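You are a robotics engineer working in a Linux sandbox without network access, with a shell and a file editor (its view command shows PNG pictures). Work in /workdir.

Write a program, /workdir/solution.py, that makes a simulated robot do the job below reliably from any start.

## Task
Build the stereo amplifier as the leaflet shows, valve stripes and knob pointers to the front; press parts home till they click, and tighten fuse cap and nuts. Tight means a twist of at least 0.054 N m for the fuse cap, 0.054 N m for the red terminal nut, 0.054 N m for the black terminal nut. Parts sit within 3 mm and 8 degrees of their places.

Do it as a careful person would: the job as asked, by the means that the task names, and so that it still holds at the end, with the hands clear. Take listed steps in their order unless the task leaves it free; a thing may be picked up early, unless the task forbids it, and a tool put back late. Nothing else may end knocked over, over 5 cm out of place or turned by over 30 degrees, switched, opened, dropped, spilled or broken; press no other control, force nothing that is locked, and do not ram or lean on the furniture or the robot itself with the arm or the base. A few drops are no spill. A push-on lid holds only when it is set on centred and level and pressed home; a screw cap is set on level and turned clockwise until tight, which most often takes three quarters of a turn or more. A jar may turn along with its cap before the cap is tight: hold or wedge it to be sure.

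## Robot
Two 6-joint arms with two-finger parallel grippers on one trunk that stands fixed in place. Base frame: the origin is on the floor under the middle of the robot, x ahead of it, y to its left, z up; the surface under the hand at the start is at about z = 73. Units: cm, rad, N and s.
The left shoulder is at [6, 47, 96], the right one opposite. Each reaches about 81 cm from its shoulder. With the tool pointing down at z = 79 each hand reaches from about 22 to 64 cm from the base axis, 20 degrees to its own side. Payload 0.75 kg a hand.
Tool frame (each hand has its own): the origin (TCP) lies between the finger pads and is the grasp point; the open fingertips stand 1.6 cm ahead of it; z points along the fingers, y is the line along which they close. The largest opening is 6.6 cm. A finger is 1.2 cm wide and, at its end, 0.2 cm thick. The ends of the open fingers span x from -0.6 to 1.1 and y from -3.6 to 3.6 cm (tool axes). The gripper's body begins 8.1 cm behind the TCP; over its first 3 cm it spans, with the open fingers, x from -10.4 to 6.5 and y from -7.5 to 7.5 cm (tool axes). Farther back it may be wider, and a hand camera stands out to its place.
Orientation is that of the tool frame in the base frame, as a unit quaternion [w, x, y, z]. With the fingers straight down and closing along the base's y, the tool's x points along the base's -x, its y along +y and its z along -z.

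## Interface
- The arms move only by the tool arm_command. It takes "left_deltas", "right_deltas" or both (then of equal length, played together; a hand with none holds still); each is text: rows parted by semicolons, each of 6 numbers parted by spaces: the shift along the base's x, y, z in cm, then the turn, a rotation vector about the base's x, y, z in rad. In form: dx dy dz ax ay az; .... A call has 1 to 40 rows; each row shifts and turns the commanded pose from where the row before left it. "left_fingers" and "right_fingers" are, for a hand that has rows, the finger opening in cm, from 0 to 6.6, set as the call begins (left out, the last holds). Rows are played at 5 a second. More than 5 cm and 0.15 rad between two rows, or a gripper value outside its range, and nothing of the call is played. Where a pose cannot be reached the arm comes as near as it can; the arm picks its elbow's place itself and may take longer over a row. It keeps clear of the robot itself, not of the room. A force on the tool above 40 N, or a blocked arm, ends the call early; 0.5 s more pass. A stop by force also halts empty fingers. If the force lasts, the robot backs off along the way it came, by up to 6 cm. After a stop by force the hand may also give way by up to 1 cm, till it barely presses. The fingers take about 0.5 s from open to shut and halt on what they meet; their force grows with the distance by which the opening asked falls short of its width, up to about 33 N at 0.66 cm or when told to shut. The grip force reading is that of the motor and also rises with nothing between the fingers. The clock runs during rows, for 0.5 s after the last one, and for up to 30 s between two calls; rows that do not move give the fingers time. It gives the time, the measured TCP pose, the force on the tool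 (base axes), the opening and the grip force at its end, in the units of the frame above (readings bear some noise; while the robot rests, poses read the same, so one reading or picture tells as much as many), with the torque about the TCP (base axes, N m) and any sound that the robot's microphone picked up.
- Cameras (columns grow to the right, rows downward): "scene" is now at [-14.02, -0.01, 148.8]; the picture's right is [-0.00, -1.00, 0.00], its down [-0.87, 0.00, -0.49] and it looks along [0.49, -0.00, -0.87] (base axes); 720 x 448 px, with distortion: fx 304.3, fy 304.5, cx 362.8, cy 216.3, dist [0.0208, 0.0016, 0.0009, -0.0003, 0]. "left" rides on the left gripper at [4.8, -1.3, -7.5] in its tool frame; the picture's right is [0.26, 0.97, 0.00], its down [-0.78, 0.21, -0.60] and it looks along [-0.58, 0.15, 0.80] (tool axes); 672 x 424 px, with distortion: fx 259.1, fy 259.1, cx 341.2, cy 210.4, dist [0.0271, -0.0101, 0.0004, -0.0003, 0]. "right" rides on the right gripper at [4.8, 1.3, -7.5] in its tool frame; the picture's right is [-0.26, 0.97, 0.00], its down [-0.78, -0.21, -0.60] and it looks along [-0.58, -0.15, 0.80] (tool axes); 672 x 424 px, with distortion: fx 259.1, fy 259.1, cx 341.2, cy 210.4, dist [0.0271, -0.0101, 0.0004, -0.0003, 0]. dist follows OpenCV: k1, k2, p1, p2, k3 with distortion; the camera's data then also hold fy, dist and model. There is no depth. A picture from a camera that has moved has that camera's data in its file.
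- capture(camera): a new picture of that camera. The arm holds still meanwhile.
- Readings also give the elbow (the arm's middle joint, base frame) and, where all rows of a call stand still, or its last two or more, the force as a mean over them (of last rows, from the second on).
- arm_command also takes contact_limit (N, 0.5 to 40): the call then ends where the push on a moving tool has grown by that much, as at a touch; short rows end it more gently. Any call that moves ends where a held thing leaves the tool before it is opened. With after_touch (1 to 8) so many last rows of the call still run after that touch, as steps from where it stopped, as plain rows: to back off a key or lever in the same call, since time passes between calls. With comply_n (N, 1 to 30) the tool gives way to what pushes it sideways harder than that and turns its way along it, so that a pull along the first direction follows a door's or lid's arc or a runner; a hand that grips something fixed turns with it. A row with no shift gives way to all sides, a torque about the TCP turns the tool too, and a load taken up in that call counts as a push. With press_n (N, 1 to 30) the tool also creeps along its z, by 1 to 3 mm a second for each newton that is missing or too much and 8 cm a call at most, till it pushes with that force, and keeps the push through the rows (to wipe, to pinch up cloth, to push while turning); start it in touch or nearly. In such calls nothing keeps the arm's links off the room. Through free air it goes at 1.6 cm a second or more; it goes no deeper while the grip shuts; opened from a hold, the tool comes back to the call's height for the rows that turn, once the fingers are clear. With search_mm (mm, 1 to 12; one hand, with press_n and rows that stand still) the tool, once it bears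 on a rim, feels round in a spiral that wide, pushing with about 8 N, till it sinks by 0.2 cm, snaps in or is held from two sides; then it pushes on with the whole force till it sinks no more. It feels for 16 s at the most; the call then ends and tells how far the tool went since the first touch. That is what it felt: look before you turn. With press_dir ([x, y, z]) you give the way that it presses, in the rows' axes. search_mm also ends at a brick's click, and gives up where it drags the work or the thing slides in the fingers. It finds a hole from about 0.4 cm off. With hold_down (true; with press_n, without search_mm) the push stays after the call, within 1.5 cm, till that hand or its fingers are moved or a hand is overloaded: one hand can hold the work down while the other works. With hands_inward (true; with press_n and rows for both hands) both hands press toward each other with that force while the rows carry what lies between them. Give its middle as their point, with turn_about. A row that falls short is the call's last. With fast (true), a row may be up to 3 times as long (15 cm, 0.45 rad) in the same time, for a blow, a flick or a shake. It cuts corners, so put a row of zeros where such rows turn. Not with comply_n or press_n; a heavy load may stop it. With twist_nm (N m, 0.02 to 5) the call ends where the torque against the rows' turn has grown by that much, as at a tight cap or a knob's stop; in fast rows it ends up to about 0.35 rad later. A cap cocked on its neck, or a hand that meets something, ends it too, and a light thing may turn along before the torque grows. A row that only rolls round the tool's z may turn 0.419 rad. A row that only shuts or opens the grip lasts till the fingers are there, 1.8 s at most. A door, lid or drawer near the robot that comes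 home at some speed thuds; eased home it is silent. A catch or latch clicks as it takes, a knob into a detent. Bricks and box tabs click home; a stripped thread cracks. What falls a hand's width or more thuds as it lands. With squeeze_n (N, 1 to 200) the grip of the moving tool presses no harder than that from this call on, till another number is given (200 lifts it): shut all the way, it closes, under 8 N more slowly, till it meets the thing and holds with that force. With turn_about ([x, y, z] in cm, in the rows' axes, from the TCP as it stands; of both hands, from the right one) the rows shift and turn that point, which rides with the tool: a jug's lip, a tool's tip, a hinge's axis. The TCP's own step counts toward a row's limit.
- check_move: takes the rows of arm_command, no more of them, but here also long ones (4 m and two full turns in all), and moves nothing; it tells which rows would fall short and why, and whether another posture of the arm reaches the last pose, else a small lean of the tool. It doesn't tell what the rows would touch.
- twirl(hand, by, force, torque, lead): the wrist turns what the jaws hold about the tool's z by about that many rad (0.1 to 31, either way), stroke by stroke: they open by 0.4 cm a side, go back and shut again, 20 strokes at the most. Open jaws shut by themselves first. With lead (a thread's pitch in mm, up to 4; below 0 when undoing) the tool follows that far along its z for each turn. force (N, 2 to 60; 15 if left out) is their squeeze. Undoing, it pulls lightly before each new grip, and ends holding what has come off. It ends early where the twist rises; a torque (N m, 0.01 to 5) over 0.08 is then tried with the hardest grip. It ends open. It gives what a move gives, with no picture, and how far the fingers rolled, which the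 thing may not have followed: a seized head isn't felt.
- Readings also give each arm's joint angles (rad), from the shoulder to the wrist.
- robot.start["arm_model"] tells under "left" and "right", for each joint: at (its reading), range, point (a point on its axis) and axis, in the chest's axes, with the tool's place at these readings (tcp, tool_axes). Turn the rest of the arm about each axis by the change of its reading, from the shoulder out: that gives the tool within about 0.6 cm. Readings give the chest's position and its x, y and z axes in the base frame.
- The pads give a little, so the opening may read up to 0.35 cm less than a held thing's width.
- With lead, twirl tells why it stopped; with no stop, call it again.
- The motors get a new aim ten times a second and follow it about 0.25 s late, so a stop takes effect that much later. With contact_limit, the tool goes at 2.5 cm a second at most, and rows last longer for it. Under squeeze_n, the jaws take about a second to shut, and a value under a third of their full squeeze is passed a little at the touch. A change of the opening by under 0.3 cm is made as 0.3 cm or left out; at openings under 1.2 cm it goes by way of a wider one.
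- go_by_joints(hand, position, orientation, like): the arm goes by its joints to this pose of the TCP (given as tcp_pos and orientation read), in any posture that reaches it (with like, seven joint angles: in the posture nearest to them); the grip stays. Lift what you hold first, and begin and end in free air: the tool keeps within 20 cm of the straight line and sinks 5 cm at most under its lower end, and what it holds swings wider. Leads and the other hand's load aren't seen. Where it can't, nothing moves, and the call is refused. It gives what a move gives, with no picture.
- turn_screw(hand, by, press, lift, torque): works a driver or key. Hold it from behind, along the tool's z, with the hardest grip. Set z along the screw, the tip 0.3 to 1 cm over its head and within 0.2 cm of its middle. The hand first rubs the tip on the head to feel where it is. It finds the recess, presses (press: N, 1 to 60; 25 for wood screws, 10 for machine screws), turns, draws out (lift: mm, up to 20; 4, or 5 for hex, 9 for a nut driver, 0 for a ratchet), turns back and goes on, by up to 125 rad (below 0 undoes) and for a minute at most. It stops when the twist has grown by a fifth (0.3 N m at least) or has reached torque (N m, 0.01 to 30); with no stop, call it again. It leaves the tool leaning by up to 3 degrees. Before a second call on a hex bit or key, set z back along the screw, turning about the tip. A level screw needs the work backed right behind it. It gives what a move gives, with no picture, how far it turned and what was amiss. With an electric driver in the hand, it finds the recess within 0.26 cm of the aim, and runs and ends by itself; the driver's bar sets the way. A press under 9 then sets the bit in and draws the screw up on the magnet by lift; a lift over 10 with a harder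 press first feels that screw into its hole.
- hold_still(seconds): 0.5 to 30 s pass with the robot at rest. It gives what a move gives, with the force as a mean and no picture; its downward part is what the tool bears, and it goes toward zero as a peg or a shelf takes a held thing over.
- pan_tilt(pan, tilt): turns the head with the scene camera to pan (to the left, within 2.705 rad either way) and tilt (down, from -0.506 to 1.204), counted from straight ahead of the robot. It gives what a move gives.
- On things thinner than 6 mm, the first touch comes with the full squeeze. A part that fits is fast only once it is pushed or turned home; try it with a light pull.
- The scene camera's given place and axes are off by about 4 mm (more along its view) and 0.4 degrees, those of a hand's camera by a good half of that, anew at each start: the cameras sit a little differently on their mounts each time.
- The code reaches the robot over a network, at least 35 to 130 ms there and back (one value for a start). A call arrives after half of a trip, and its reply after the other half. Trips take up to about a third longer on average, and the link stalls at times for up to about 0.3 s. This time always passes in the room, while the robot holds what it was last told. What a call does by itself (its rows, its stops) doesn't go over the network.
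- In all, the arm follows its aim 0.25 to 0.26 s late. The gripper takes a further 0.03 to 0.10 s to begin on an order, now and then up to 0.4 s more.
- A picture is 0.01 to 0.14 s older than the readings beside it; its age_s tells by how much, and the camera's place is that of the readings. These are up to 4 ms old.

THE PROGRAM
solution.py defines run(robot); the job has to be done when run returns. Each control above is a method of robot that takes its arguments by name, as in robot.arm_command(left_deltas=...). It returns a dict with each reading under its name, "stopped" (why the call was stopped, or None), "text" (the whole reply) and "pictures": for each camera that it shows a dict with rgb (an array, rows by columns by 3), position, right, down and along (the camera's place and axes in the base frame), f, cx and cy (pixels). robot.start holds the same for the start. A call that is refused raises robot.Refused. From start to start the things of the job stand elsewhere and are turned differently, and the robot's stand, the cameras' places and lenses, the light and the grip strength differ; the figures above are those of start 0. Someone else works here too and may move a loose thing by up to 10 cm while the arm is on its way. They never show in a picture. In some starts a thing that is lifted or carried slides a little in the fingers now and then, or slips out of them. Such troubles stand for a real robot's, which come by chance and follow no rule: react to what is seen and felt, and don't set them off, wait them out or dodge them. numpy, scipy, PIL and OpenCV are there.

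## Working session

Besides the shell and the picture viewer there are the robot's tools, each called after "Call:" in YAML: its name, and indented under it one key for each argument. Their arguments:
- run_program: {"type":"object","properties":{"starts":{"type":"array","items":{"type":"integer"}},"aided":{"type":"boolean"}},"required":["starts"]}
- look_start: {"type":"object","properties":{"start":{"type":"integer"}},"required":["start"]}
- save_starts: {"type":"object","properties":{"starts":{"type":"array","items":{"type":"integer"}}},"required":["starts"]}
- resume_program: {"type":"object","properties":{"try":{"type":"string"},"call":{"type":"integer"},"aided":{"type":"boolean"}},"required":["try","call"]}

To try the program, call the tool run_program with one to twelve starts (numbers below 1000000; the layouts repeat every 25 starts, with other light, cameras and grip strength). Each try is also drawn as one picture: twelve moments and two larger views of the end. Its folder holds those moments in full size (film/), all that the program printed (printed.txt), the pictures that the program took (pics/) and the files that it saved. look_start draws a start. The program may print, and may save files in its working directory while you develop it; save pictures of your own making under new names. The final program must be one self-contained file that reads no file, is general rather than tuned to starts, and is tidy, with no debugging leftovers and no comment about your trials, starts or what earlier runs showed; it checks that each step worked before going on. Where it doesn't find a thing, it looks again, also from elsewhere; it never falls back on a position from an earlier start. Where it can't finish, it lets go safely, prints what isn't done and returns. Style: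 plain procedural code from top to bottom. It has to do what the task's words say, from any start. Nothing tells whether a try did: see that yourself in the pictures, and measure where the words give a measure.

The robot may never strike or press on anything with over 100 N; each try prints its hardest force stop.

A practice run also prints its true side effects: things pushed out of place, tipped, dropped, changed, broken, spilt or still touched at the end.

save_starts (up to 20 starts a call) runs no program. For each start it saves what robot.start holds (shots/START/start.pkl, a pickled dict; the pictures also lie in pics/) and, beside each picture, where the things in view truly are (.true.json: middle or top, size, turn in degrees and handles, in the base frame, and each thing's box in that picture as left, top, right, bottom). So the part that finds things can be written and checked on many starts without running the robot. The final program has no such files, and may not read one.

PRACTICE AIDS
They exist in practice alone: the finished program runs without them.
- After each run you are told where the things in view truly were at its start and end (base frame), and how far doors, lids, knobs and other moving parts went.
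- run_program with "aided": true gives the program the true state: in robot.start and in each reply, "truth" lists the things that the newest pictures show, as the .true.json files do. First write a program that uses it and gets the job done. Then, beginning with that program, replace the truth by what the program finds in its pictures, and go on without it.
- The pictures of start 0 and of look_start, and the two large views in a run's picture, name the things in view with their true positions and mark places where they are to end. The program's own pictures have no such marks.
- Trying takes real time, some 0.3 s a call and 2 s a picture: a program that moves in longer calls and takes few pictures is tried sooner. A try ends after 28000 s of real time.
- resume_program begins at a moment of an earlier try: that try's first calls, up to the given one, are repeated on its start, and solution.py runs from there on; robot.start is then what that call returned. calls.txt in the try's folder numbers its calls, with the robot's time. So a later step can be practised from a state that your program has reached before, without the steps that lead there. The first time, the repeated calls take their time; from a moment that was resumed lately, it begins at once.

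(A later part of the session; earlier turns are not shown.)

```bash
cd /workdir && cat src/40_bench.py src/42_parts.py src/45_gripper.py
```

```text
# ---------------------------------------------------------------------------
# The chassis and what stands fixed around it, in the chassis' frame: the origin
# is on its top plate under the middle valve socket, and its front faces -x.
# ---------------------------------------------------------------------------

PANEL, WHITE, BLACK, HOLE = (150, 165, 155), (245, 240, 230), (62, 62, 66), (15, 12, 10)
RED, BRASS, BROWN, WOOD = (200, 65, 65), (225, 185, 70), (115, 75, 65), (235, 185, 135)
MAT, TABLE, STEEL = (105, 145, 180), (195, 198, 192), (215, 212, 210)
MAT_LEVEL, TABLE_LEVEL = -5.2, -6.2
MAT_X, MAT_Y = (-18.56, 14.15), (-43.78, 43.78)
TABLE_HEIGHT = 73.0


def chassis_model():
    solids = [box(0.8, 0, MAT_LEVEL, 0, 19.9, 33.94, PANEL, fillet=0.25, weight=0.1),
              box(6.9, 0, 0, 6.2, 6.0, 6.8, BLACK, weight=0),
              cylinder(-6.4, 0, 0, 1.05, 0.94, BLACK),
              cylinder(-6.4, 0, 1.05, 1.75, 0.57, BRASS),
              cylinder(-6.4, 0, 1.75, 1.76, 0.35, HOLE),
              cylinder(-4.2, -15, 0, 0.75, 1.0, STEEL, weight=0.5),
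              cylinder(-4.2, -15, 0.75, 0.76, 0.5, (100, 110, 100))]
    for y in (-10.5, 0, 10.5):
        solids += [cylinder(0, y, 0, 1.45, 1.69, WHITE), box(-2.15, y, 0, 0.01, 0.92, 0.43, WHITE)]
        solids += [cylinder(0.88 * np.cos(a), y + 0.88 * np.sin(a), 1.45, 1.46, 0.13, BLACK, weight=0.5)
                   for a in (np.arange(8) + 0.5) * np.pi / 4]
    for side in (-1, 1):
        solids += [cylinder(-2.6, 5.3 * side, 0.05, 0.92, 1.18, WHITE),
                   cylinder(-2.6, 5.3 * side, 0, 0.05, 1.52, WHITE, weight=0.5),
                   box(-4.55, 5.3 * side, 0, 0.01, 0.92, 0.43, WHITE),
                   cylinder(-5.93, 9.8 * side, 0.2, 1.56, 0.24, BRASS, weight=0.1),
                   cylinder(-6.0, 9.8 * side, 0, 0.15, 0.55, STEEL, weight=0),
                   cylinder(7, 7 * side, 0, 1.15, 1.79, (190, 188, 185), weight=0.3),
                   cylinder(7, 7 * side, 1.15, 1.16, 1.51, (110, 120, 110), weight=0.3),
                   box(7, 13.3 * side, 0, 1.15, 5.15, 5.15, BROWN)]
        solids += [cylinder(7, 13.3 * side + y, 1.15, 1.16, 0.36, BRASS, weight=0.5) for y in (-1.5, 1.5)]
        solids += [cylinder(x, 16.3 * side, 0, 0.05, 0.25, WHITE, weight=0.1) for x in (-8.5, 10.1)]
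    for x, colour in ((-6.4, BLACK), (-1.8, RED)):
        solids += [cylinder(x, 15, 0, 0.7, 0.89, colour), cylinder(x, 15, 0.7, 1.75, 0.23, BRASS, weight=0.5)]
    return joined(solids)


def bench_model():
    middle, depth, width = np.mean(MAT_X), np.ptp(MAT_X), np.ptp(MAT_Y)
    solids = [chassis_model(),
              box(middle, 0, MAT_LEVEL - 0.02, MAT_LEVEL, depth, width, MAT),
              box(middle, 0, TABLE_LEVEL, MAT_LEVEL - 0.02, depth, width, (170, 150, 120), weight=0),
              box(16.3, 0, TABLE_LEVEL - 3, TABLE_LEVEL, 79.6, 124, TABLE, weight=0),
              box(7.3, 31.47, MAT_LEVEL, -3.65, 5.0, 20.94, WOOD),
              box(7.3, -31.48, MAT_LEVEL, -4.04, 4.0, 21.96, WOOD)]
    solids += [box(-1.7, 37.5 * side, MAT_LEVEL, -3.9, 5.4, 5.4, WOOD, weight=0.3) for side in (-1, 1)]
    return joined(solids)


def surroundings_model():
    """What the arms keep clear of besides the bench: the wall, the leaflet, the bin and their own deck."""
    leaflet = placed(box(0.5, 22.7, 0, 31, 1.5, 44, SHINY), frame((23.6, 0, TABLE_LEVEL), rot(0.365 * Y)))
    room_around = joined([leaflet, box(0, 71.5, -30, 90, 200, 20, SHINY), box(56, 0, -30, 90, 42, 200, SHINY)])
    feet = [cylinder(*shoulder(hand)[:2], 83, 92, 9.5, SHINY) for hand in SIDE]
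    return joined([placed(room_around, WORLD["bench"]), box(-12, 0, 70, 83.1, 60, 122, SHINY)] + feet)
# ---------------------------------------------------------------------------
# The parts. A part's origin is the middle of the face that it is seated on; as
# fitted, its z points up and its stripe or pointer faces -x.
# ---------------------------------------------------------------------------

BLUE, CREAM, GREEN, IRON = (50, 80, 165), (240, 225, 190), (40, 150, 55), (85, 85, 92)
EBONY, GOLD = (60, 50, 48), (200, 160, 60)


def kind(solids, radius, grip, rise, fastening="click", symmetry=24, rests=("standing", "lying")):
    """Radius and height of the grip, the rise that frees it from its seat, and its like ways round."""
    model = joined(solids)
    return {"model": model, "radius": radius, "grip": grip, "rise": rise, "fastening": fastening,
            "symmetry": symmetry, "rests": rests,
            "foot": np.min(model["centre"][:, 2] - model["half"][:, 2]),
            "top": np.max(model["centre"][:, 2] + model["half"][:, 2])}


def rod(low, high, radius, colour, **more):
    return cylinder(0, 0, low, high, radius, colour, **more)


def nut(colour):
    return kind([rod(0.33, 1.58, 0.88, colour), rod(0, 0.33, 0.6, colour), rod(-0.005, 1.585, 0.24, HOLE)],
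                0.88, 1.05, 1.05, "screw")


def valve(bulb, dome, plate, mica, base, **handling):
    """A valve, from the profiles of its glass, the heights and size of its plate, and its base."""
    return kind([lathed(bulb, GLASS, weight=0.5), lathed(bulb[-1:] + dome, SHINY), box(0, 0, *plate, IRON, weight=0.5)]
                + [rod(z, z + 0.03, mica, SHINY, weight=0.5) for z in (plate[0] - 0.03, plate[1])] + base,
                symmetry=1, rests=("rack",), **handling)


def octal_base(colour):
    return [rod(0, 1.95, 1.53, colour), box(-1.57, 0, 0.16, 1.93, 0.02, 0.44, WHITE),
            rod(-1.35, 0, 0.95, SHINY, weight=0)]


KINDS = {
    "cartridge fuse": kind([rod(0.63, 2.56, 0.29, GLASS), rod(0, 0.63, 0.3, SHINY), rod(2.56, 3.19, 0.3, SHINY)],
                           0.3, 2.8, 1.65, "loose", rests=()),
    "pilot lamp jewel": kind([rod(0, 0.87, 0.89, SHINY), rod(-0.63, 0, 0.47, SHINY),
                              lathed([(0.87, 0.75), (1.32, 0.56), (1.51, 0.1)], GREEN)],
                             0.89, 0.45, 0.63, rests=("rack",)),
    "fuse cap": kind([rod(0, 2.48, 0.97, BLACK), rod(-0.005, 0.1, 0.6, HOLE)], 0.97, 1.6, 0.7, "screw"),
    "black terminal nut": nut(BLACK),
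    "red terminal nut": nut(RED),
    "pointer knob": kind([lathed([(0, 1.48), (1.92, 1.43), (2.09, 1.28)], CREAM),
                          box(-0.73, 0, 2.09, 2.11, 1.32, 0.26, BLACK)], 1.45, 1.3, 1.4, symmetry=1, rests=("standing",)),
    "output transformer": kind([box(0, 0, 0, 5.06, 5.12, 5.12, IRON, fillet=0.3), box(0, 0, 5.06, 5.08, 0.6, 4, GOLD)]
                               + [cylinder(0, y, -1.05, 0, 0.17, BRASS) for y in (-1.5, 1.5)],
                               2.56, 2.7, 1.05, symmetry=2, rests=("lying",)),
    "smoothing capacitor": kind([rod(0, 5.78, 1.46, BLUE, fillet=0.15), rod(5.78, 5.8, 1.2, WHITE)], 1.46, 4.0, 1.15),
    "valve shield": kind([rod(0, 6.27, 1.38, SHINY), rod(-0.005, 0.1, 1.25, BLACK), rod(6.2, 6.275, 0.56, HOLE)],
                         1.38, 4.6, 5.9),
    "small driver valve": valve([(0, 1.04), (4.1, 1.04)], [(4.62, 0.74), (4.93, 0.2)], (0.73, 3.3, 0.59, 1.27), 0.81,
                                [box(-1.05, 0, 0.15, 1.95, 0.02, 0.43, SHINY, weight=0.3),
                                 rod(-0.65, 0, 0.6, SHINY, weight=0)], radius=1.04, grip=3.2, rise=0.65),
    "output valve": valve([(1.95, 1.46), (6.8, 1.46)], [(7.62, 1.2), (7.92, 0.5)], (2.82, 5.95, 1.0, 1.73), 1.2,
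                          octal_base(EBONY), radius=1.46, grip=5.8, rise=1.35),
    "rectifier valve": valve([(1.95, 1.4), (4.84, 1.93), (5.93, 1.99), (7.6, 1.61)], [(8.63, 1.07), (9.12, 0.23)],
                             (2.95, 6.55, 1.0, 1.78), 1.18, octal_base(BROWN), radius=1.97, grip=5.4, rise=1.35),
}

# The leaflet's steps: each part and its seat on the chassis.
STEPS = [("cartridge fuse", (-6.4, 0, 0.1)),
         ("fuse cap", (-6.4, 0, 1.05)), ("pilot lamp jewel", (-4.2, -15, 0.75)),
         ("red terminal nut", (-1.8, 15, 0.7)), ("black terminal nut", (-6.4, 15, 0.7)),
         ("pointer knob", (-6, -9.8, 0.2)), ("pointer knob", (-6, 9.8, 0.2)),
         ("output transformer", (7, -13.3, 1.15)), ("output transformer", (7, 13.3, 1.15)),
         ("smoothing capacitor", (7, -7, 0.05)), ("smoothing capacitor", (7, 7, 0.05)),
         ("small driver valve", (-2.6, 5.3, 0.92)), ("small driver valve", (-2.6, -5.3, 0.92)),
         ("valve shield", (-2.6, 5.3, 0.05)), ("valve shield", (-2.6, -5.3, 0.05)),
         ("output valve", (0, -10.5, 1.45)), ("rectifier valve", (0, 0, 1.45)), ("output valve", (0, 10.5, 1.45))]

# The holes of the racks: where a part that stands in one has its origin.
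RACK_HOLES = [("output valve", (7.3, 39, -3.65)), ("output valve", (7.3, 31.5, -3.65)),
              ("rectifier valve", (7.3, 24, -3.65)),
              ("small driver valve", (7.3, -23, -4.04)), ("small driver valve", (7.3, -29.5, -4.04)),
              ("cartridge fuse", (7.3, -35.5, MAT_LEVEL)), ("pilot lamp jewel", (7.3, -40.5, -4.04))]


def on_bench(position, turn=None):
    return WORLD["bench"] @ frame(position, turn)


def new_part(name, pose):
    return dict(KINDS[name], name=name, pose=pose, hand=None, fitted=False)


def part_pose(part):
    """Where a part is. The pose of a held part is kept in its hand's tool frame."""
    return true_tool(part["hand"]) @ part["pose"] if part["hand"] else part["pose"]


def middle_of(part, pose=None):
    return apply(part_pose(part) if pose is None else pose, Z * part["top"] / 2)


def parts_model(*left_out):
    return joined([chosen(WORLD["fixtures"], slice(0))]
                  + [placed(part["model"], part_pose(part)) for part in WORLD["parts"]
                     if not any(part is other for other in left_out)])


def obstacles(*left_out):
    return joined([WORLD["fixtures"], WORLD["surroundings"], parts_model(*left_out)])
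# ---------------------------------------------------------------------------
# The shape of a hand, in its tool frame.
# ---------------------------------------------------------------------------

FINGERTIP = np.array([0.35, 0.0, 1.55])
WIDE_OPEN = 6.6
# Sections of a finger: z, its span along x, and how far out from the tip its two faces lie.
FINGER = np.array([[1.55, -0.12, 0.8, 0.0, 0.12], [-3.3, -2.15, 1.8, 0.5, 2.3], [-4.3, -2.55, 2.65, 0.6, 2.6],
                   [-5.4, -2.9, 2.85, 0.7, 2.75], [-6.1, -2.1, 2.05, 0.75, 2.75], [-8.0, -2.1, 2.05, 0.75, 2.75]])


def hand_balls():
    """Balls that fill a shut hand, and which way each moves as it opens. Those far from the tip are padded."""
    balls = []
    for z, count in ((1.5, 3), (1.05, 3), (0.5, 2), (-0.2, 2), (-1.1, 2), (-2.2, 2), (-3.5, 3), (-5.0, 3), (-7.0, 2)):
        left, right, inner, outer = (np.interp(-z, -FINGER[:, 0], column) for column in FINGER.T[1:])
        half = (outer - inner) / 2
        balls += [(x, side * (inner + half), z, 1.15 * half, side)
                  for x in np.linspace(left + half, right - half, count) for side in (-1, 1)]
    balls += [(x, y, -9.3, 1.8, 0) for x in (-1.6, 0.9) for y in np.linspace(-6.2, 6.2, 6)]
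    balls += [(x, y, z, radius, 0) for y in (-1.4, 1.4) for x, z, radius in (
        (5.15, -8.2, 1.0), (-9.6, -10.3, 0.55), (-10.3, -11.9, 1.0), (-7.8, -11.8, 1.9))]
    balls += [(-5, 0, -12, 1.8, 0), (-1.3, 0, -12.5, 3, 0), (0, 0, -16, 4.3, 0), (0, 0, -20, 3.8, 0)]
    balls = np.array(balls)
    balls[:, 3] += 0.03 * np.linalg.norm(balls[:, :3] - FINGERTIP, axis=1)
    return balls[:, :4], np.outer(balls[:, 4], (0, 0.5, 0, 0))


SHUT_HAND, HAND_SPREAD = hand_balls()


def moved_balls(poses, balls):
    """Balls carried by a pose, or by each of several poses."""
    points = balls[:, :3] @ np.swapaxes(poses[..., :3, :3], -1, -2) + poses[..., None, :3, 3]
    return np.concatenate([points, np.broadcast_to(balls[:, 3:], points.shape[:-1] + (1,))], -1)


def finger_pieces(opening):
    """The corners of small blocks that cover both fingers."""
    heights = np.array([1.6, 1.1, 0.6, 0, -0.7, -1.5, -2.4, -3.3, -4.3, -5.4, -6.1, -8])
    left, right, inner, outer = (np.interp(-heights, -FINGER[:, 0], column) for column in FINGER.T[1:])
    across = np.linspace(left - 0.1, right + 0.1, 4)
    return np.array([[(across[i + a, k + b], side * (opening / 2 + y), heights[k + b])
                      for a in (0, 1) for b in (0, 1) for y in (inner[k + b] - 0.08, outer[k + b] + 0.25)]
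                     for i in range(3) for k in range(len(heights) - 1) for side in (-1, 1)])
```

```bash
cd /workdir && cat src/50_arms.py src/52_paths.py
```

```text
# ---------------------------------------------------------------------------
# Driving the arms. The joints sag and trail their aims by their friction, and
# their readings are off by amounts that are estimated from pictures of the bench.
# ---------------------------------------------------------------------------

WORLD = {}
ARMS = {}
# For each joint, in rad or rad per N m: sag under weight, friction, its growth with weight, give under a push.
SAG = np.array([0, 2.3, 1.9, 6, 6, 0]) * 1e-3
FRICTION = np.array([2.3, 7.5, 6, 2.2, 3.6, 2.8]) * 1e-3
LOAD_FRICTION = np.array([0, 1.1, 0.5, 2, 2.5, 0]) * 1e-3
GIVE = np.array([3, 3, 3, 15, 10, 60]) * 1e-3
# Joint offsets, camera mount (shift, turn) and arm base (shift, turn).
ERROR_SPREAD = np.repeat([0.015, 0.06, 0.2, 0.004, 1.5, 0.012], 3)
STILL = np.zeros(6)
NEIGHBOURS = np.mgrid[-4:5, -4:5, -4:5].reshape(3, -1).T


def read_joints(reply, hand):
    """Joint angles, sharpened by the finer readings of the tool and the elbow."""
    q = np.delete(np.array(reply[hand + "_joint angles"], float), 2)
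    tool, points, axes = arm_chain(hand, q)
    elbow = np.cross(axes, points[2] - points) * (np.arange(6) < 2)[:, None]
    slopes = np.vstack([np.cross(axes, tool[:3, 3] - points).T, elbow.T, 10 * np.eye(6)])
    misses = np.r_[reply[hand + "_tcp_pos"] - tool[:3, 3], reply[hand + "_elbow"] - points[2], np.zeros(6)]
    return q + np.linalg.lstsq(slopes, misses, rcond=None)[0]


def note_readings(reply):
    for hand, arm in ARMS.items():
        arm.update(q=read_joints(reply, hand), opening=reply[hand + "_opening"],
                   force=np.array(reply[hand + "_force"], float))
    for line in reply["text"].splitlines():
        if line.startswith("heard") and ("snap" in line or "click" in line):
            WORLD["clicks"] += 1


def usual_slack(hand, q):
    """The leads of the aim at which each joint begins to turn back, and to turn on."""
    tool, points, axes = arm_chain(hand, q)
    weights = ((7.8, 0.35 * points[0] + 0.65 * points[2], 1), (10.9, (points[2] + points[3]) / 2, 2),
               (11.0, points[3] + 8.6 * tool[:3, 2], 4))
    load = sum(np.sum(np.cross(middle - points, -Z * weight / 100) * axes, 1) * (np.arange(6) <= last)
               for weight, middle, last in weights)
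    return np.outer((-1, 1), FRICTION + LOAD_FRICTION * np.abs(load)) - SAG * load


def set_up_arms(robot):
    WORLD.clear()
    WORLD.update(robot=robot, parts=[], clicks=0)
    for hand in SIDE:
        q = read_joints(robot.start, hand)
        mount = inverse(tool_pose(hand, q)) @ stated_camera_pose(robot.start["pictures"][hand])
        slack = usual_slack(hand, q)
        ARMS[hand] = {"aim": q + slack.mean(0), "slack": slack, "heading": np.zeros(6), "stated mount": mount,
                      "errors": np.zeros(18), "doubt": np.diag(ERROR_SPREAD ** 2), "sightings": [],
                      "local error": np.eye(4), "load": None}
    note_readings(robot.start)


def base_error(hand):
    arm = ARMS[hand]
    shift, turn = arm["errors"][12:15], arm["errors"][15:]
    return arm["local error"] @ frame(shoulder(hand) + shift, rot(turn)) @ frame(-shoulder(hand))


def true_tool(hand, q=None):
    """Where the tool truly is at the given, or else the present, joint readings."""
    arm = ARMS[hand]
    return base_error(hand) @ tool_pose(hand, (arm["q"] if q is None else q) + arm["errors"][:6])


def camera_mount(hand):
    return nudged(ARMS[hand]["stated mount"], ARMS[hand]["errors"][6:12])


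def joints_for(hand, poses, margin=0.05):
    """The joint readings at which the tool truly has each pose; NaN where it is out of reach."""
    return inverse_kinematics(hand, inverse(base_error(hand)) @ poses, ARMS[hand]["errors"][:6], margin)


def point_slopes(hand, point):
    """How a point of the tool moves with each joint."""
    tool, points, axes = arm_chain(hand, ARMS[hand]["q"] + ARMS[hand]["errors"][:6])
    return np.cross(axes, apply(tool, point) - points)


def command(hand, rows, fingers=None, **options):
    if fingers is not None:
        options[hand + "_fingers"] = float(np.clip(fingers, 0, WIDE_OPEN))
    text = "; ".join(" ".join("%.5f" % value for value in row) for row in rows)
    reply = WORLD["robot"].arm_command(**{hand + "_deltas": text}, **options)
    note_readings(reply)
    reply["cut short"] = bool(reply["stopped"]) or "out of reach" in reply["text"]
    if reply["cut short"]:
        arm = ARMS[hand]
        arm.update(aim=arm["q"], slack=usual_slack(hand, arm["q"]), heading=np.zeros(6))
    return reply


def play(hand, aims, pace=1.0, rest=0, **options):
    """Sends the arm's aim through the given joint angles, then lets it rest for some rows."""
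    arm = ARMS[hand]
    rows, pose = [], tool_pose(hand, arm["aim"])
    for aim in aims:
        step = difference(tool_pose(hand, aim), pose)
        count = 1 + int(max(np.linalg.norm(step[:3]) / 4, np.linalg.norm(step[3:]) / 0.135,
                            np.abs(aim - arm["aim"]).max() / 0.22) / pace)
        while True:
            poses = [pose] + [tool_pose(hand, q) for q in np.linspace(arm["aim"], aim, count + 1)[1:]]
            steps = np.array([difference(b, a) for a, b in zip(poses, poses[1:])])
            if np.all(np.linalg.norm(steps.reshape(-1, 2, 3), axis=2) < (4.8, 0.145)):
                break
            count += 1
        rows += list(steps)
        arm["aim"], pose = aim, poses[-1]
    rows += [STILL] * rest
    for first in range(0, len(rows), 40):
        reply = command(hand, rows[first:first + 40], **options)
        if reply["cut short"]:
            break
    return reply


def drive(hand, path, **options):
    """Moves through joint readings, with each aim set ahead by the joints' slack."""
    arm = ARMS[hand]
    aims, before, heading = [], arm["q"], arm["heading"]
    for q in path:
        heading = np.where(np.abs(q - before) > 0.002, np.sign(q - before), heading)
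        slack = usual_slack(hand, q)
        aims.append(q + slack.mean(0) + heading * np.ptp(slack, axis=0) / 2)
        before = q
    reply = play(hand, aims, **options)
    if not reply["cut short"]:
        settled = (path[-1] - arm["q"]).clip(-0.03, 0.03) if options.get("rest") else 0
        arm.update(slack=slack + settled, heading=heading)
    return reply


def learn_slack(hand, before, free):
    """A joint that has just moved is at one end of its slack; in free air none is beyond it."""
    arm = ARMS[hand]
    moved, lead = arm["q"] - before, arm["aim"] - arm["q"]
    for j in range(6):
        end = int(lead[j] > arm["slack"][:, j].mean())
        way, surplus = 2 * end - 1, lead[j] - arm["slack"][end, j]
        if moved[j] * way > 0.0015 or surplus * way > 0:
            if free or surplus * way < 0 or j not in (1, 2):
                arm["slack"][slice(None) if way == arm["heading"][j] else end, j] += surplus
            if moved[j] * way > 0.0015:
                arm["heading"][j] = way


def shift_to(hand, point, target, free=True):
    """Brings a point of the tool to a place nearby. The aim is only shifted, as turns are played coarsely."""
    arm = ARMS[hand]
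    tool, points, axes = arm_chain(hand, arm["aim"])
    per_shift = np.linalg.inv(np.hstack([np.cross(axes, tool[:3, 3] - points), axes]))[:3]
    slopes = point_slopes(hand, point)
    miss = target - apply(true_tool(hand), point)
    shift, before = miss, arm["q"]
    for step in (0.3, 0.1, 0.04, 0.015):
        shifts = shift + step * NEIGHBOURS
        lead = arm["aim"] - arm["q"] + shifts @ per_shift
        left = (miss - (lead - lead.clip(*arm["slack"])) @ slopes) * (1, 1, 0.3)
        shift = shifts[np.argmin(np.sum(left ** 2 + 0.004 * (shifts - miss) ** 2, 1))]
    count = 1 + int(np.linalg.norm(shift) / 0.7)
    aim = inverse_kinematics(hand, shifted(tool, shift), 0, -0.15)
    if not np.isnan(aim[0]) and not command(hand, [np.r_[shift / count, 0, 0, 0]] * count + [STILL])["cut short"]:
        arm["aim"] = aim
        learn_slack(hand, before, free)
    return target - apply(true_tool(hand), point)


def downward_push(hand, point):
    """How hard a point of the tool presses down, in N, going by the shoulder's lead."""
    arm = ARMS[hand]
    surplus = arm["aim"][1] - arm["q"][1] - arm["slack"][1, 1]
    return surplus / GIVE[1] / (-point_slopes(hand, point)[1, 2] / 100)
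# ---------------------------------------------------------------------------
# Paths that keep clear of the bench, the parts and the other arm.
# ---------------------------------------------------------------------------

def arm_balls(hand, q, opening, loaded=True):
    """Balls that fill a hand, its forearm and what it holds."""
    arm = ARMS[hand]
    tool, points, _ = arm_chain(hand, q + arm["errors"][:6])
    balls = [moved_balls(tool, SHUT_HAND + opening * HAND_SPREAD),
             np.column_stack([np.linspace(points[3], points[2], 6)[1:], np.full(5, 4.5)])]
    if loaded and arm["load"]:
        part = arm["load"]
        radius = np.linalg.norm(part["model"]["half"][0, :2]) if part["symmetry"] == 2 else part["radius"]
        heights = np.linspace(part["foot"] + 0.6 * radius, part["top"] - 0.6 * radius, 5)
        balls.append(moved_balls(tool @ part["pose"], np.array([(0, 0, z, radius) for z in heights])))
    return moved_balls(base_error(hand), np.vstack(balls))


def arm_model(hand):
    balls = arm_balls(hand, ARMS[hand]["q"], ARMS[hand]["opening"])
    return joined([solid(BALL, b[:3], [b[3] + 0.7] * 3, SHINY, weight=0) for b in balls if b[3] > 0.4])


def all_obstacles(hand):
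    return joined([obstacles(ARMS[hand]["load"]), arm_model(OTHER[hand])])


def rising(hand, q, height):
    """Joint readings that lift the tool straight up, or about the shoulder where that is out of reach."""
    path, count = [q], int(np.ceil(height / 2))
    for _ in range(count):
        pose = true_tool(hand, path[-1])
        lifted = joints_for(hand, shifted(pose, Z * height / count))
        if np.isnan(lifted[0]):
            lifted = path[-1].copy()
            lifted[1] -= height / count / np.linalg.norm(pose[:3, 3] - shoulder(hand))
        path.append(lifted)
    return path


def way_to(hand, start, goal, opening, model):
    """Joint readings that lead up, across and down to the goal with room to spare, or None."""
    ups, downs = rising(hand, start, 16), rising(hand, goal, 16)
    own = [room(model, np.array([arm_balls(hand, q, opening) for q in path]), 2).min(1) for path in (ups, downs)]
    usable = [np.minimum.accumulate(r) > min(r[0], 0.5) - 0.15 for r in own]
    for i, j in sorted(itertools.product((0, 1, 2, 4, 6, 8), repeat=2), key=sum):
        count = 2 + int(np.abs(ups[i] - downs[j]) @ (50, 40, 30, 15, 15, 10) / 3)
        needed = min(1.2, 0.1 * count)
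        if usable[0][i] and usable[1][j] and min(own[0][i], own[1][j]) > needed:
            balls = np.array([arm_balls(hand, q, opening) for q in np.linspace(ups[i], downs[j], count)])
            if room(model, balls, 2).min() > needed:
                return ups[1:i + 1] + downs[j::-1]
    return None


def home_joints(hand):
    return inverse_kinematics(hand, frame((26, 38 * SIDE[hand], 105), DOWN), 0, 0)


def travel(hand, goal, fingers=None):
    """Takes the arm to the given joint readings. Tells whether it got there."""
    arm, model = ARMS[hand], all_obstacles(hand)
    if np.isnan(goal[0]):
        return False
    if np.abs(goal - arm["q"]).max() > 0.3:
        arm["local error"] = np.eye(4)
    opening = max(arm["opening"], fingers or 0)
    for _ in range(3):
        path = way_to(hand, arm["q"], goal, opening, model)
        if path is None:
            legs = [way_to(hand, a, b, opening, model)
                    for a, b in ((arm["q"], home_joints(hand)), (home_joints(hand), goal))]
            if None in legs:
                return False
            path = legs[0] + legs[1]
        drive(hand, path, fingers=fingers, rest=2)
        if np.linalg.norm(difference(true_tool(hand, goal), true_tool(hand)) * np.repeat([1, 12], 3)) < 2:
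            return True
    return False


def go_home(hand):
    return np.abs(ARMS[hand]["q"] - home_joints(hand)).max() < 0.1 or travel(hand, home_joints(hand))


def lift(hand, height, **options):
    return drive(hand, rising(hand, ARMS[hand]["q"], height)[1:], pace=0.25, **options)


def lower(hand, point, target, heights, tolerance):
    """Lowers a point of the tool in steps onto a place, correcting sideways at each. Gives the last miss."""
    for height in heights:
        miss = shift_to(hand, point, target + height * Z)
    for _ in range(5):
        if np.linalg.norm(miss * (1, 1, 0.5)) < tolerance:
            break
        miss = shift_to(hand, point, target + heights[-1] * Z)
    return miss
```

```bash
cd /workdir && cat src/55_locate.py src/56_fit.py src/57_survey.py
```

```text
# ---------------------------------------------------------------------------
# Finding where a camera is from the bench's edges, and calibrating the arms.
# ---------------------------------------------------------------------------

VIEW_DOUBT = np.diag(np.repeat([0.03, 0.0008], 3) ** 2)
# Lines of sight of a hand's camera that pass its open fingers, and how unwelcome each is.
CLEAR_SIGHTS = np.array([(0, -0.5, 1), (0, -0.25, 1), (0, 0.15, 1)])
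SIGHT_COSTS = np.array([0, 0.1, 0.5])


def hues(rgb):
    """Brightness and two colour ratios, on scales where a change of light is a shift."""
    red, green, blue = np.moveaxis(np.log(np.maximum(rgb, 0) + 12), -1, 0)
    return np.stack([0.2 * (red + green + blue), 2 * (red - blue), 2 * (2 * green - red - blue)], -1)


def pixel_grid(view, step):
    pixels = np.mgrid[4:view["size"][0]:step, 4:view["size"][1]:step].reshape(2, -1).T.astype(float)
    return pixels[in_sight(view, pixels)]


def best_likeness(view, points, colours, moves):
    """Of several rigid moves of coloured points, the one after which the picture looks most like them."""
    picture = hues(cv2.GaussianBlur(view["image"], (0, 0), 1.5))
    expected = hues(colours)
    scores = []
    for move in moves:
        pixels = project(view, apply(move, points))
        shown = in_sight(view, pixels)
        if shown.mean() < 0.3:
            scores.append(-1)
            continue
        a, b = sample(picture, pixels[shown]), expected[shown]
        a, b = a - a.mean(0), b - b.mean(0)
        scores.append(np.sum(a * b) / np.sqrt(np.sum(a * a) * np.sum(b * b) + 1e-9))
    return moves[int(np.argmax(scores))]


def roughly_align(view, model, pivot):
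    """Turns a view about a pivot until its colours agree with the model."""
    eye, ways = view["pose"][:3, 3], unit(rays(view, pixel_grid(view, 9)))
    first, depth, normal = cast(model, eye, ways)
    colours = shaded(model, first, normal)
    known = (colours[:, 0] >= 0) & (depth < 45)
    points, move = (eye + ways * depth[:, None])[known], np.eye(4)
    for step, count in ((0.045, 4), (0.015, 2)):
        turns = np.array(list(itertools.product(range(-count, count + 1), repeat=3))) * step
        move = best_likeness(view, points, colours[known],
                             [frame(pivot, rot(turn)) @ frame(-pivot) @ move for turn in turns])
    view["pose"] = inverse(move) @ view["pose"]


def align(view, model, others, spans, doubt):
    """Moves a view until the model's edges lie on the picture's. Gives what the picture told."""
    guess, firmness = view["pose"], np.linalg.inv(doubt)
    for span in spans:
        expected = outline(view, model, others, 6 if span > 3 else 4)
        edges = find_edges(view, expected, span)
        for share in (0.7, 0.5, 0.3, 0.25):
            miss, slope = edge_errors(view, edges)
            slopes = -np.hstack([slope, np.cross(edges["point"] - view["pose"][:3, 3], slope)])
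            weight = edges["weight"] * trust(miss, share * span + 0.3) * 2 / span
            told = {"pose": view["pose"], "firmness": slopes.T @ (slopes * weight[:, None]),
                    "pull": slopes.T @ (weight * miss)}
            view["pose"] = nudged(view["pose"], np.linalg.solve(
                told["firmness"] + firmness, told["pull"] - firmness @ difference(view["pose"], guess)))
    told["match"] = np.sum(edges["weight"] * trust(miss, 1.0)) / (expected["weight"].sum() + 10)
    return told


def camera_slopes(hand, q):
    """A hand camera's pose, and how it changes with each of the arm's errors."""
    base = base_error(hand)
    tool, points, axes = arm_chain(hand, q + ARMS[hand]["errors"][:6])
    camera = base @ tool @ camera_mount(hand)
    eye, turn, none = camera[:3, 3], tool[:3, :3], np.zeros((3, 3))
    shifts = [np.cross(axes, eye - apply(base, points)).T, turn, none, np.eye(3),
              np.cross(np.eye(3), eye - shoulder(hand)).T]
    return camera, np.block([shifts, [axes.T, none, turn, none, np.eye(3)]])


def estimate_errors(hand):
    """Fits the arm's errors to the camera poses that pictures of the bench have told."""
    arm = ARMS[hand]
    settled = len(arm["sightings"]) > 6
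    for _ in range(1 if settled else 3):
        firmness = np.diag(ERROR_SPREAD ** -2)
        pull = -firmness @ arm["errors"]
        for told in arm["sightings"]:
            camera, slopes = camera_slopes(hand, told["q"])
            soften = np.linalg.inv(np.eye(6) + told["firmness"] @ VIEW_DOUBT)
            strain = soften @ (told["pull"] + told["firmness"] @ difference(told["pose"], camera))
            weight = 1 / (1 + settled * strain @ VIEW_DOUBT @ strain / 6)
            firmness += weight * slopes.T @ soften @ told["firmness"] @ slopes
            pull += weight * slopes.T @ strain
        arm["doubt"] = np.linalg.inv(firmness)
        arm["errors"] = arm["errors"] + arm["doubt"] @ pull


def mark_robot(view):
    """Notes where, and how far off, a hand's view shows its own fingers and the other arm."""
    blocks = [apply(true_tool(hand), finger_pieces(arm["opening"])) for hand, arm in ARMS.items()]
    other = OTHER[view["hand"]]
    balls = arm_balls(other, ARMS[other]["q"], ARMS[other]["opening"], loaded=False)
    balls = balls[np.linalg.norm(balls[:, :3] - true_tool(other)[:3, 3], axis=1) > 8.5]
    corners = np.array(list(itertools.product((-0.75, 0.75), repeat=3)))
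    blocks = np.vstack(blocks + [balls[:, None, :3] + balls[:, None, 3:] * corners])
    local = apply(inverse(view["pose"]), blocks)
    pixels = (local[..., :2] / np.maximum(local[..., 2:], 0.3) * view["f"] + view["centre"]).astype(np.int32)
    depth = local[..., 2].mean(1)
    for k in np.argsort(-depth)[:np.sum(depth > 0)]:
        cv2.fillConvexPoly(view["robot depth"], cv2.convexHull(pixels[k]), float(depth[k]))


def take_view(hand):
    """A picture from a hand, placed by the bench's edges; it also refines the arm's calibration."""
    arm = ARMS[hand]
    view = make_view(WORLD["robot"].capture(camera=hand)["pictures"][hand])
    arm["local error"] = np.eye(4)
    guess, slopes = camera_slopes(hand, arm["q"])
    doubt = slopes @ arm["doubt"] @ slopes.T + VIEW_DOUBT
    blur = view["f"][0] * math.sqrt(np.trace(doubt[3:, 3:]) + np.trace(doubt[:3, :3]) / 400)
    view.update(pose=guess, hand=hand)
    mark_robot(view)
    if blur > 15:
        roughly_align(view, WORLD["fixtures"], true_tool(hand)[:3, 3])
    spans = [span for span in (14, 9, 6, 4) if span < 3 * blur] + [2.5]
    told = align(view, WORLD["fixtures"], parts_model(), spans, doubt * (4 if blur > 3 else 1))
    view["match"] = told["match"]
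    if told["match"] < 0.45:
        view["pose"] = guess
    elif len(arm["sightings"]) < 40 and all(np.abs(arm["q"] - old["q"]).max() > 0.15 for old in arm["sightings"]):
        arm["sightings"].append(dict(told, q=arm["q"]))
        estimate_errors(hand)
    arm["local error"] = view["pose"] @ inverse(camera_slopes(hand, arm["q"])[0])
    return view


def eyes_around(target, distances, elevations):
    """Places from which to look at a target."""
    distance, up, around = (a.ravel() for a in np.meshgrid(distances, np.radians(elevations), SPINS))
    return target + (distance * [np.cos(up) * np.cos(around), np.cos(up) * np.sin(around), np.sin(up)]).T


def share_seen(model, points, eyes):
    """For each eye, the share of the points that the model leaves in sight."""
    return np.mean([cast(model, point, eyes - point)[1] > np.linalg.norm(eyes - point, axis=1)
                    for point in points], 0)


def look_from(hand, target, eyes, costs, novelty=0.0):
    """A view of a target from the cheapest of the given places that the hand's camera can get to, or None."""
    arm, mount = ARMS[hand], camera_mount(hand)
    sights = pointing(CLEAR_SIGHTS @ mount[:3, :3].T)
    holds = np.array([[rot(roll * Z) @ sight.T for roll in SPINS[::2]] for sight in sights])
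    tools = np.tile(np.eye(4), (len(eyes),) + holds.shape[:2] + (1, 1))
    tools[..., :3, :3] = pointing(target - eyes)[:, None, None] @ holds
    tools[..., :3, 3] = eyes[:, None, None] - tools[..., :3, :3] @ mount[:3, 3]
    q = joints_for(hand, tools, 0.1)
    costs = costs[:, None, None] + SIGHT_COSTS[:, None] + 0.3 * posture_cost(q) + 0.1 * np.abs(q - arm["q"]).max(-1)
    for told in arm["sightings"] if novelty else []:
        costs += novelty * np.exp(-np.sum(((q - told["q"]) * (2, 2, 2, 1.5, 1.5, 0.6)) ** 2, -1) / 2)
    order = np.argsort(np.nan_to_num(costs, nan=np.inf), axis=None)[:np.isfinite(costs).sum()]
    model, tries = all_obstacles(hand), 0
    for some in np.array_split(order, 1 + len(order) // 200):
        balls = moved_balls(tools.reshape(-1, 4, 4)[some], SHUT_HAND + WIDE_OPEN * HAND_SPREAD)
        for k in some[room(model, balls, 2).min(-1, initial=2) > 1.3][:3]:
            if travel(hand, q.reshape(-1, 6)[k], WIDE_OPEN):
                return take_view(hand)
            tries += 1
        if tries > 8:
            break
    return None


def find_bench():
    """Finds the chassis, and with it the mat and the racks, with the head's camera."""
    model = bench_model()
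    eye = np.array([-40.0, 0, 70])
    ways = unit(np.mgrid[-17:18:1.2, -48:48:1.2, MAT_LEVEL:0:10].reshape(3, -1).T - eye)
    first, depth, normal = cast(model, eye, ways)
    points, colours = eye + ways * depth[:, None], shaded(model, first, normal)
    for pan, tilt in ((0, 0.9), (0.3, 0.8), (-0.3, 0.8)):
        WORLD["robot"].pan_tilt(pan=pan, tilt=tilt)
        view = make_view(WORLD["robot"].capture(camera="scene")["pictures"]["scene"])
        bench = frame((46, 0, TABLE_HEIGHT - TABLE_LEVEL))
        for step, count in ((2.5, 9), (1.0, 2), (0.4, 2)):
            span = range(-count, count + 1)
            moves = [nudged(bench, step * np.array([i, j, 0, 0, 0, 0.03 * k]))
                     for i in span for j in span for k in range(-2, 3)]
            bench = best_likeness(view, points, colours, moves)
        stated = view["pose"]
        told = align(view, placed(model, bench), None, (4, 3, 2), np.diag(np.repeat([1.0, 0.01], 3) ** 2))
        if told["match"] > 0.3:
            bench = stated @ inverse(view["pose"]) @ bench
            WORLD["bench"] = frame((*bench[:2, 3], TABLE_HEIGHT - TABLE_LEVEL), rot(rotvec(bench) * Z))
            WORLD["fixtures"] = placed(model, WORLD["bench"])
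            WORLD["surroundings"] = surroundings_model()
            return True
    return False
# ---------------------------------------------------------------------------
# Fitting a part's pose to pictures.
# ---------------------------------------------------------------------------

NOISE = np.random.default_rng(0).normal(size=(6, 1200, 6))
RESTING_SPREAD = np.array([0.4, 0.4, 0.25, 0.08, 0.08, 0.2])


def part_edges(view, model, others):
    """The edge points of a part that a view shows. Glass hides nothing."""
    glass = np.all(model["colour"] == GLASS, 1)
    found = [outline(view, chosen(model, ~glass), others, 3.5)]
    if glass.any():
        found.append(outline(view, dict(model, weight=model["weight"] * glass), others, 3.5))
    return joined(found)


def pose_slopes(slope, points, pivot, spread):
    """How each edge moves in its picture, for a shift along or a turn about each axis of a pivot by its spread."""
    return np.hstack([slope @ pivot[:3, :3], np.cross(points - pivot[:3, 3], slope) @ pivot[:3, :3]]) * spread


def stepped(pose, pivot, step):
    return pivot @ nudged(np.eye(4), step) @ inverse(pivot) @ pose


def search_step(views, outlines, pivot, spread, taken, reach):
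    """The step, in units of the spread, that puts most of the outlines on edges; found by a swarm of guesses."""
    offsets = np.arange(-36, 36.1, 0.75)
    slopes = np.vstack([pose_slopes(edge_slopes(view, edges), edges["point"], pivot, spread)
                        for view, edges in zip(views, outlines)]).astype(np.float32)
    strength = np.vstack([edge_strength(view, edges, offsets) for view, edges in zip(views, outlines)])
    weight = np.concatenate([edges["weight"] for edges in outlines])
    some = slice(0, None, 1 + len(weight) // 400)
    slopes, strength, weight = slopes[some], strength[some], weight[some] / (weight[some].sum() + 5)
    gain = strength / (strength + 20)
    gain -= 0.6 * ndimage.uniform_filter1d(gain, 13)
    blur = reach * np.sqrt(weight @ np.sum(slopes ** 2, 1))
    steps = np.zeros((40, 6))
    for k, noise in enumerate(NOISE):
        size = 1.3 * 0.55 ** k
        steps = np.vstack([steps, np.repeat(steps, 30, 0) + reach * size * noise])
        table = ndimage.gaussian_filter1d(ndimage.maximum_filter1d(gain, 1 + 2 * int(0.2 * blur * size)),
                                          0.5 + 0.2 * blur * size)
        index = ((steps.astype(np.float32) @ slopes.T - offsets[0]) / 0.75 + 0.5).clip(0, len(offsets) - 1)
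        scores = table[np.arange(len(table)), index.astype(int)] @ weight - 0.002 * np.sum((taken + steps) ** 2, 1)
        steps = steps[np.argsort(-scores)[:40]]
    return steps[:5].mean(0)


def fit_pose(model, views, others, guess, pivot, spread, reaches=(1.0, 0.4)):
    """A model's pose near a guess, and the share of its edges that the views confirm."""
    taken = np.zeros(6)
    for reach in reaches + (0,):
        pose = stepped(guess, pivot, taken * spread)
        outlines = [part_edges(view, placed(model, pose), others) for view in views]
        if reach:
            taken += search_step(views, outlines, stepped(pivot, pivot, taken * spread), spread, taken, reach)
    found = [find_edges(view, edges, 2.5) for view, edges in zip(views, outlines)]
    miss, slope = (np.concatenate(column) for column in zip(*map(edge_errors, views, found)))
    found = joined(found)
    slopes = pose_slopes(slope, found["point"], stepped(pivot, pivot, taken * spread), spread)
    for scale in (2.5, 1.8, 1.4, 1.2, 1.2):
        weighted = slopes.T * found["weight"] * trust(miss, scale) * 0.5
        step = np.linalg.solve(weighted @ slopes + np.eye(6), weighted @ miss - taken)
        taken, miss = taken + step, miss - slopes @ step
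    match = found["weight"] @ trust(miss, 2.0) / (joined(outlines)["weight"].sum() + 5)
    return stepped(guess, pivot, taken * spread), match


def evidence(model, views, others):
    """Grows with each edge of a model that the views have, and falls with each that they lack."""
    total = 0
    for view in views if model["weight"].any() else []:
        edges = part_edges(view, model, others)
        strength = edge_strength(view, edges, np.linspace(-1.2, 1.2, 3)).max(1)
        total += edges["weight"] @ (strength / (strength + 12) - 0.42)
    return total


def like_turns(part):
    """The turns of a part that move only its stripe, pointer or pins."""
    if part["symmetry"] == 2:
        middle = frame(Z * part["top"] / 2)
        faces = [turned(angle, Y) for angle in SPINS[::6]] + [turned(angle, X) for angle in SPINS[6::12]]
        return [middle @ face @ turned(spin, Z) @ inverse(middle) for face in faces for spin in (0, np.pi / 2)]
    return [turned(spin, Z) for spin in (np.radians(np.arange(0, 360, 8)) if part["symmetry"] == 1 else [0])]


def resting_pose(part, views):
    """A part's pose, whichever way round it is; its match; and by how much that way round beats any other."""
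    model, others = part["model"], joined([WORLD["fixtures"], parts_model(part)])
    marks = (model["centre"][:, 1] != 0) | (model["form"] == BOX)
    marks[0] = False
    upright = part["symmetry"] == 1 and part["pose"][2, 2] > 0.9
    fits, guess = [], part["pose"]
    for _ in range(1 if upright or part["symmetry"] == 2 or not part["rests"] else 3):
        fits.append(fit_pose(chosen(model, ~marks), views, others, guess, frame(middle_of(part, guess)),
                             RESTING_SPREAD)[0])
        guess = fits[-1] @ frame(Z * (part["top"] + part["foot"]), rot(np.pi * Y))
    ways = []
    for pose in fits[-2:]:
        body = evidence(placed(chosen(model, ~marks), pose), views, others)
        ways += [(body + evidence(placed(dict(model, weight=marks * 1.0), pose @ turn), views, others), pose @ turn)
                 for turn in like_turns(part)]
    best, pose = max(ways, key=lambda way: way[0])
    rivals = [score for score, other in ways if np.linalg.norm(difference(other, pose)[3:]) > 0.7]
    pose, match = fit_pose(model, views, others, pose, frame(middle_of(part, pose)), 0.5 * RESTING_SPREAD, (0.5,))
    return pose, match, best - max(rivals, default=-np.inf)
def calibrate_arms():
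    """Each hand looks at the chassis in many postures, from well above it at first."""
    for hand in SIDE:
        drive(hand, [home_joints(hand)])
    for hand, side in SIDE.items():
        target = on_bench((-1, 7 * side, 0))[:3, 3]
        for distance in (24, 22, 18, 16, 16, 16):
            eyes = eyes_around(target, [distance], (45, 60, 75))
            look_from(hand, target, eyes, np.zeros(len(eyes)), novelty=3)
        go_home(hand)


def survey_views(distance, elevations):
    views = []
    for hand, side in SIDE.items():
        for x, y in ((-16, 8), (-16, 26), (-16, 43), (-2, 44), (13, 42), (11, 24), (-3, 26)):
            target = on_bench((x, y * side, MAT_LEVEL))[:3, 3]
            eyes = eyes_around(target, [distance], elevations)
            views.append(look_from(hand, target, eyes, -3 * eyes[:, 2] / distance, novelty=0.5))
        go_home(hand)
    return [view for view in views if view]
```

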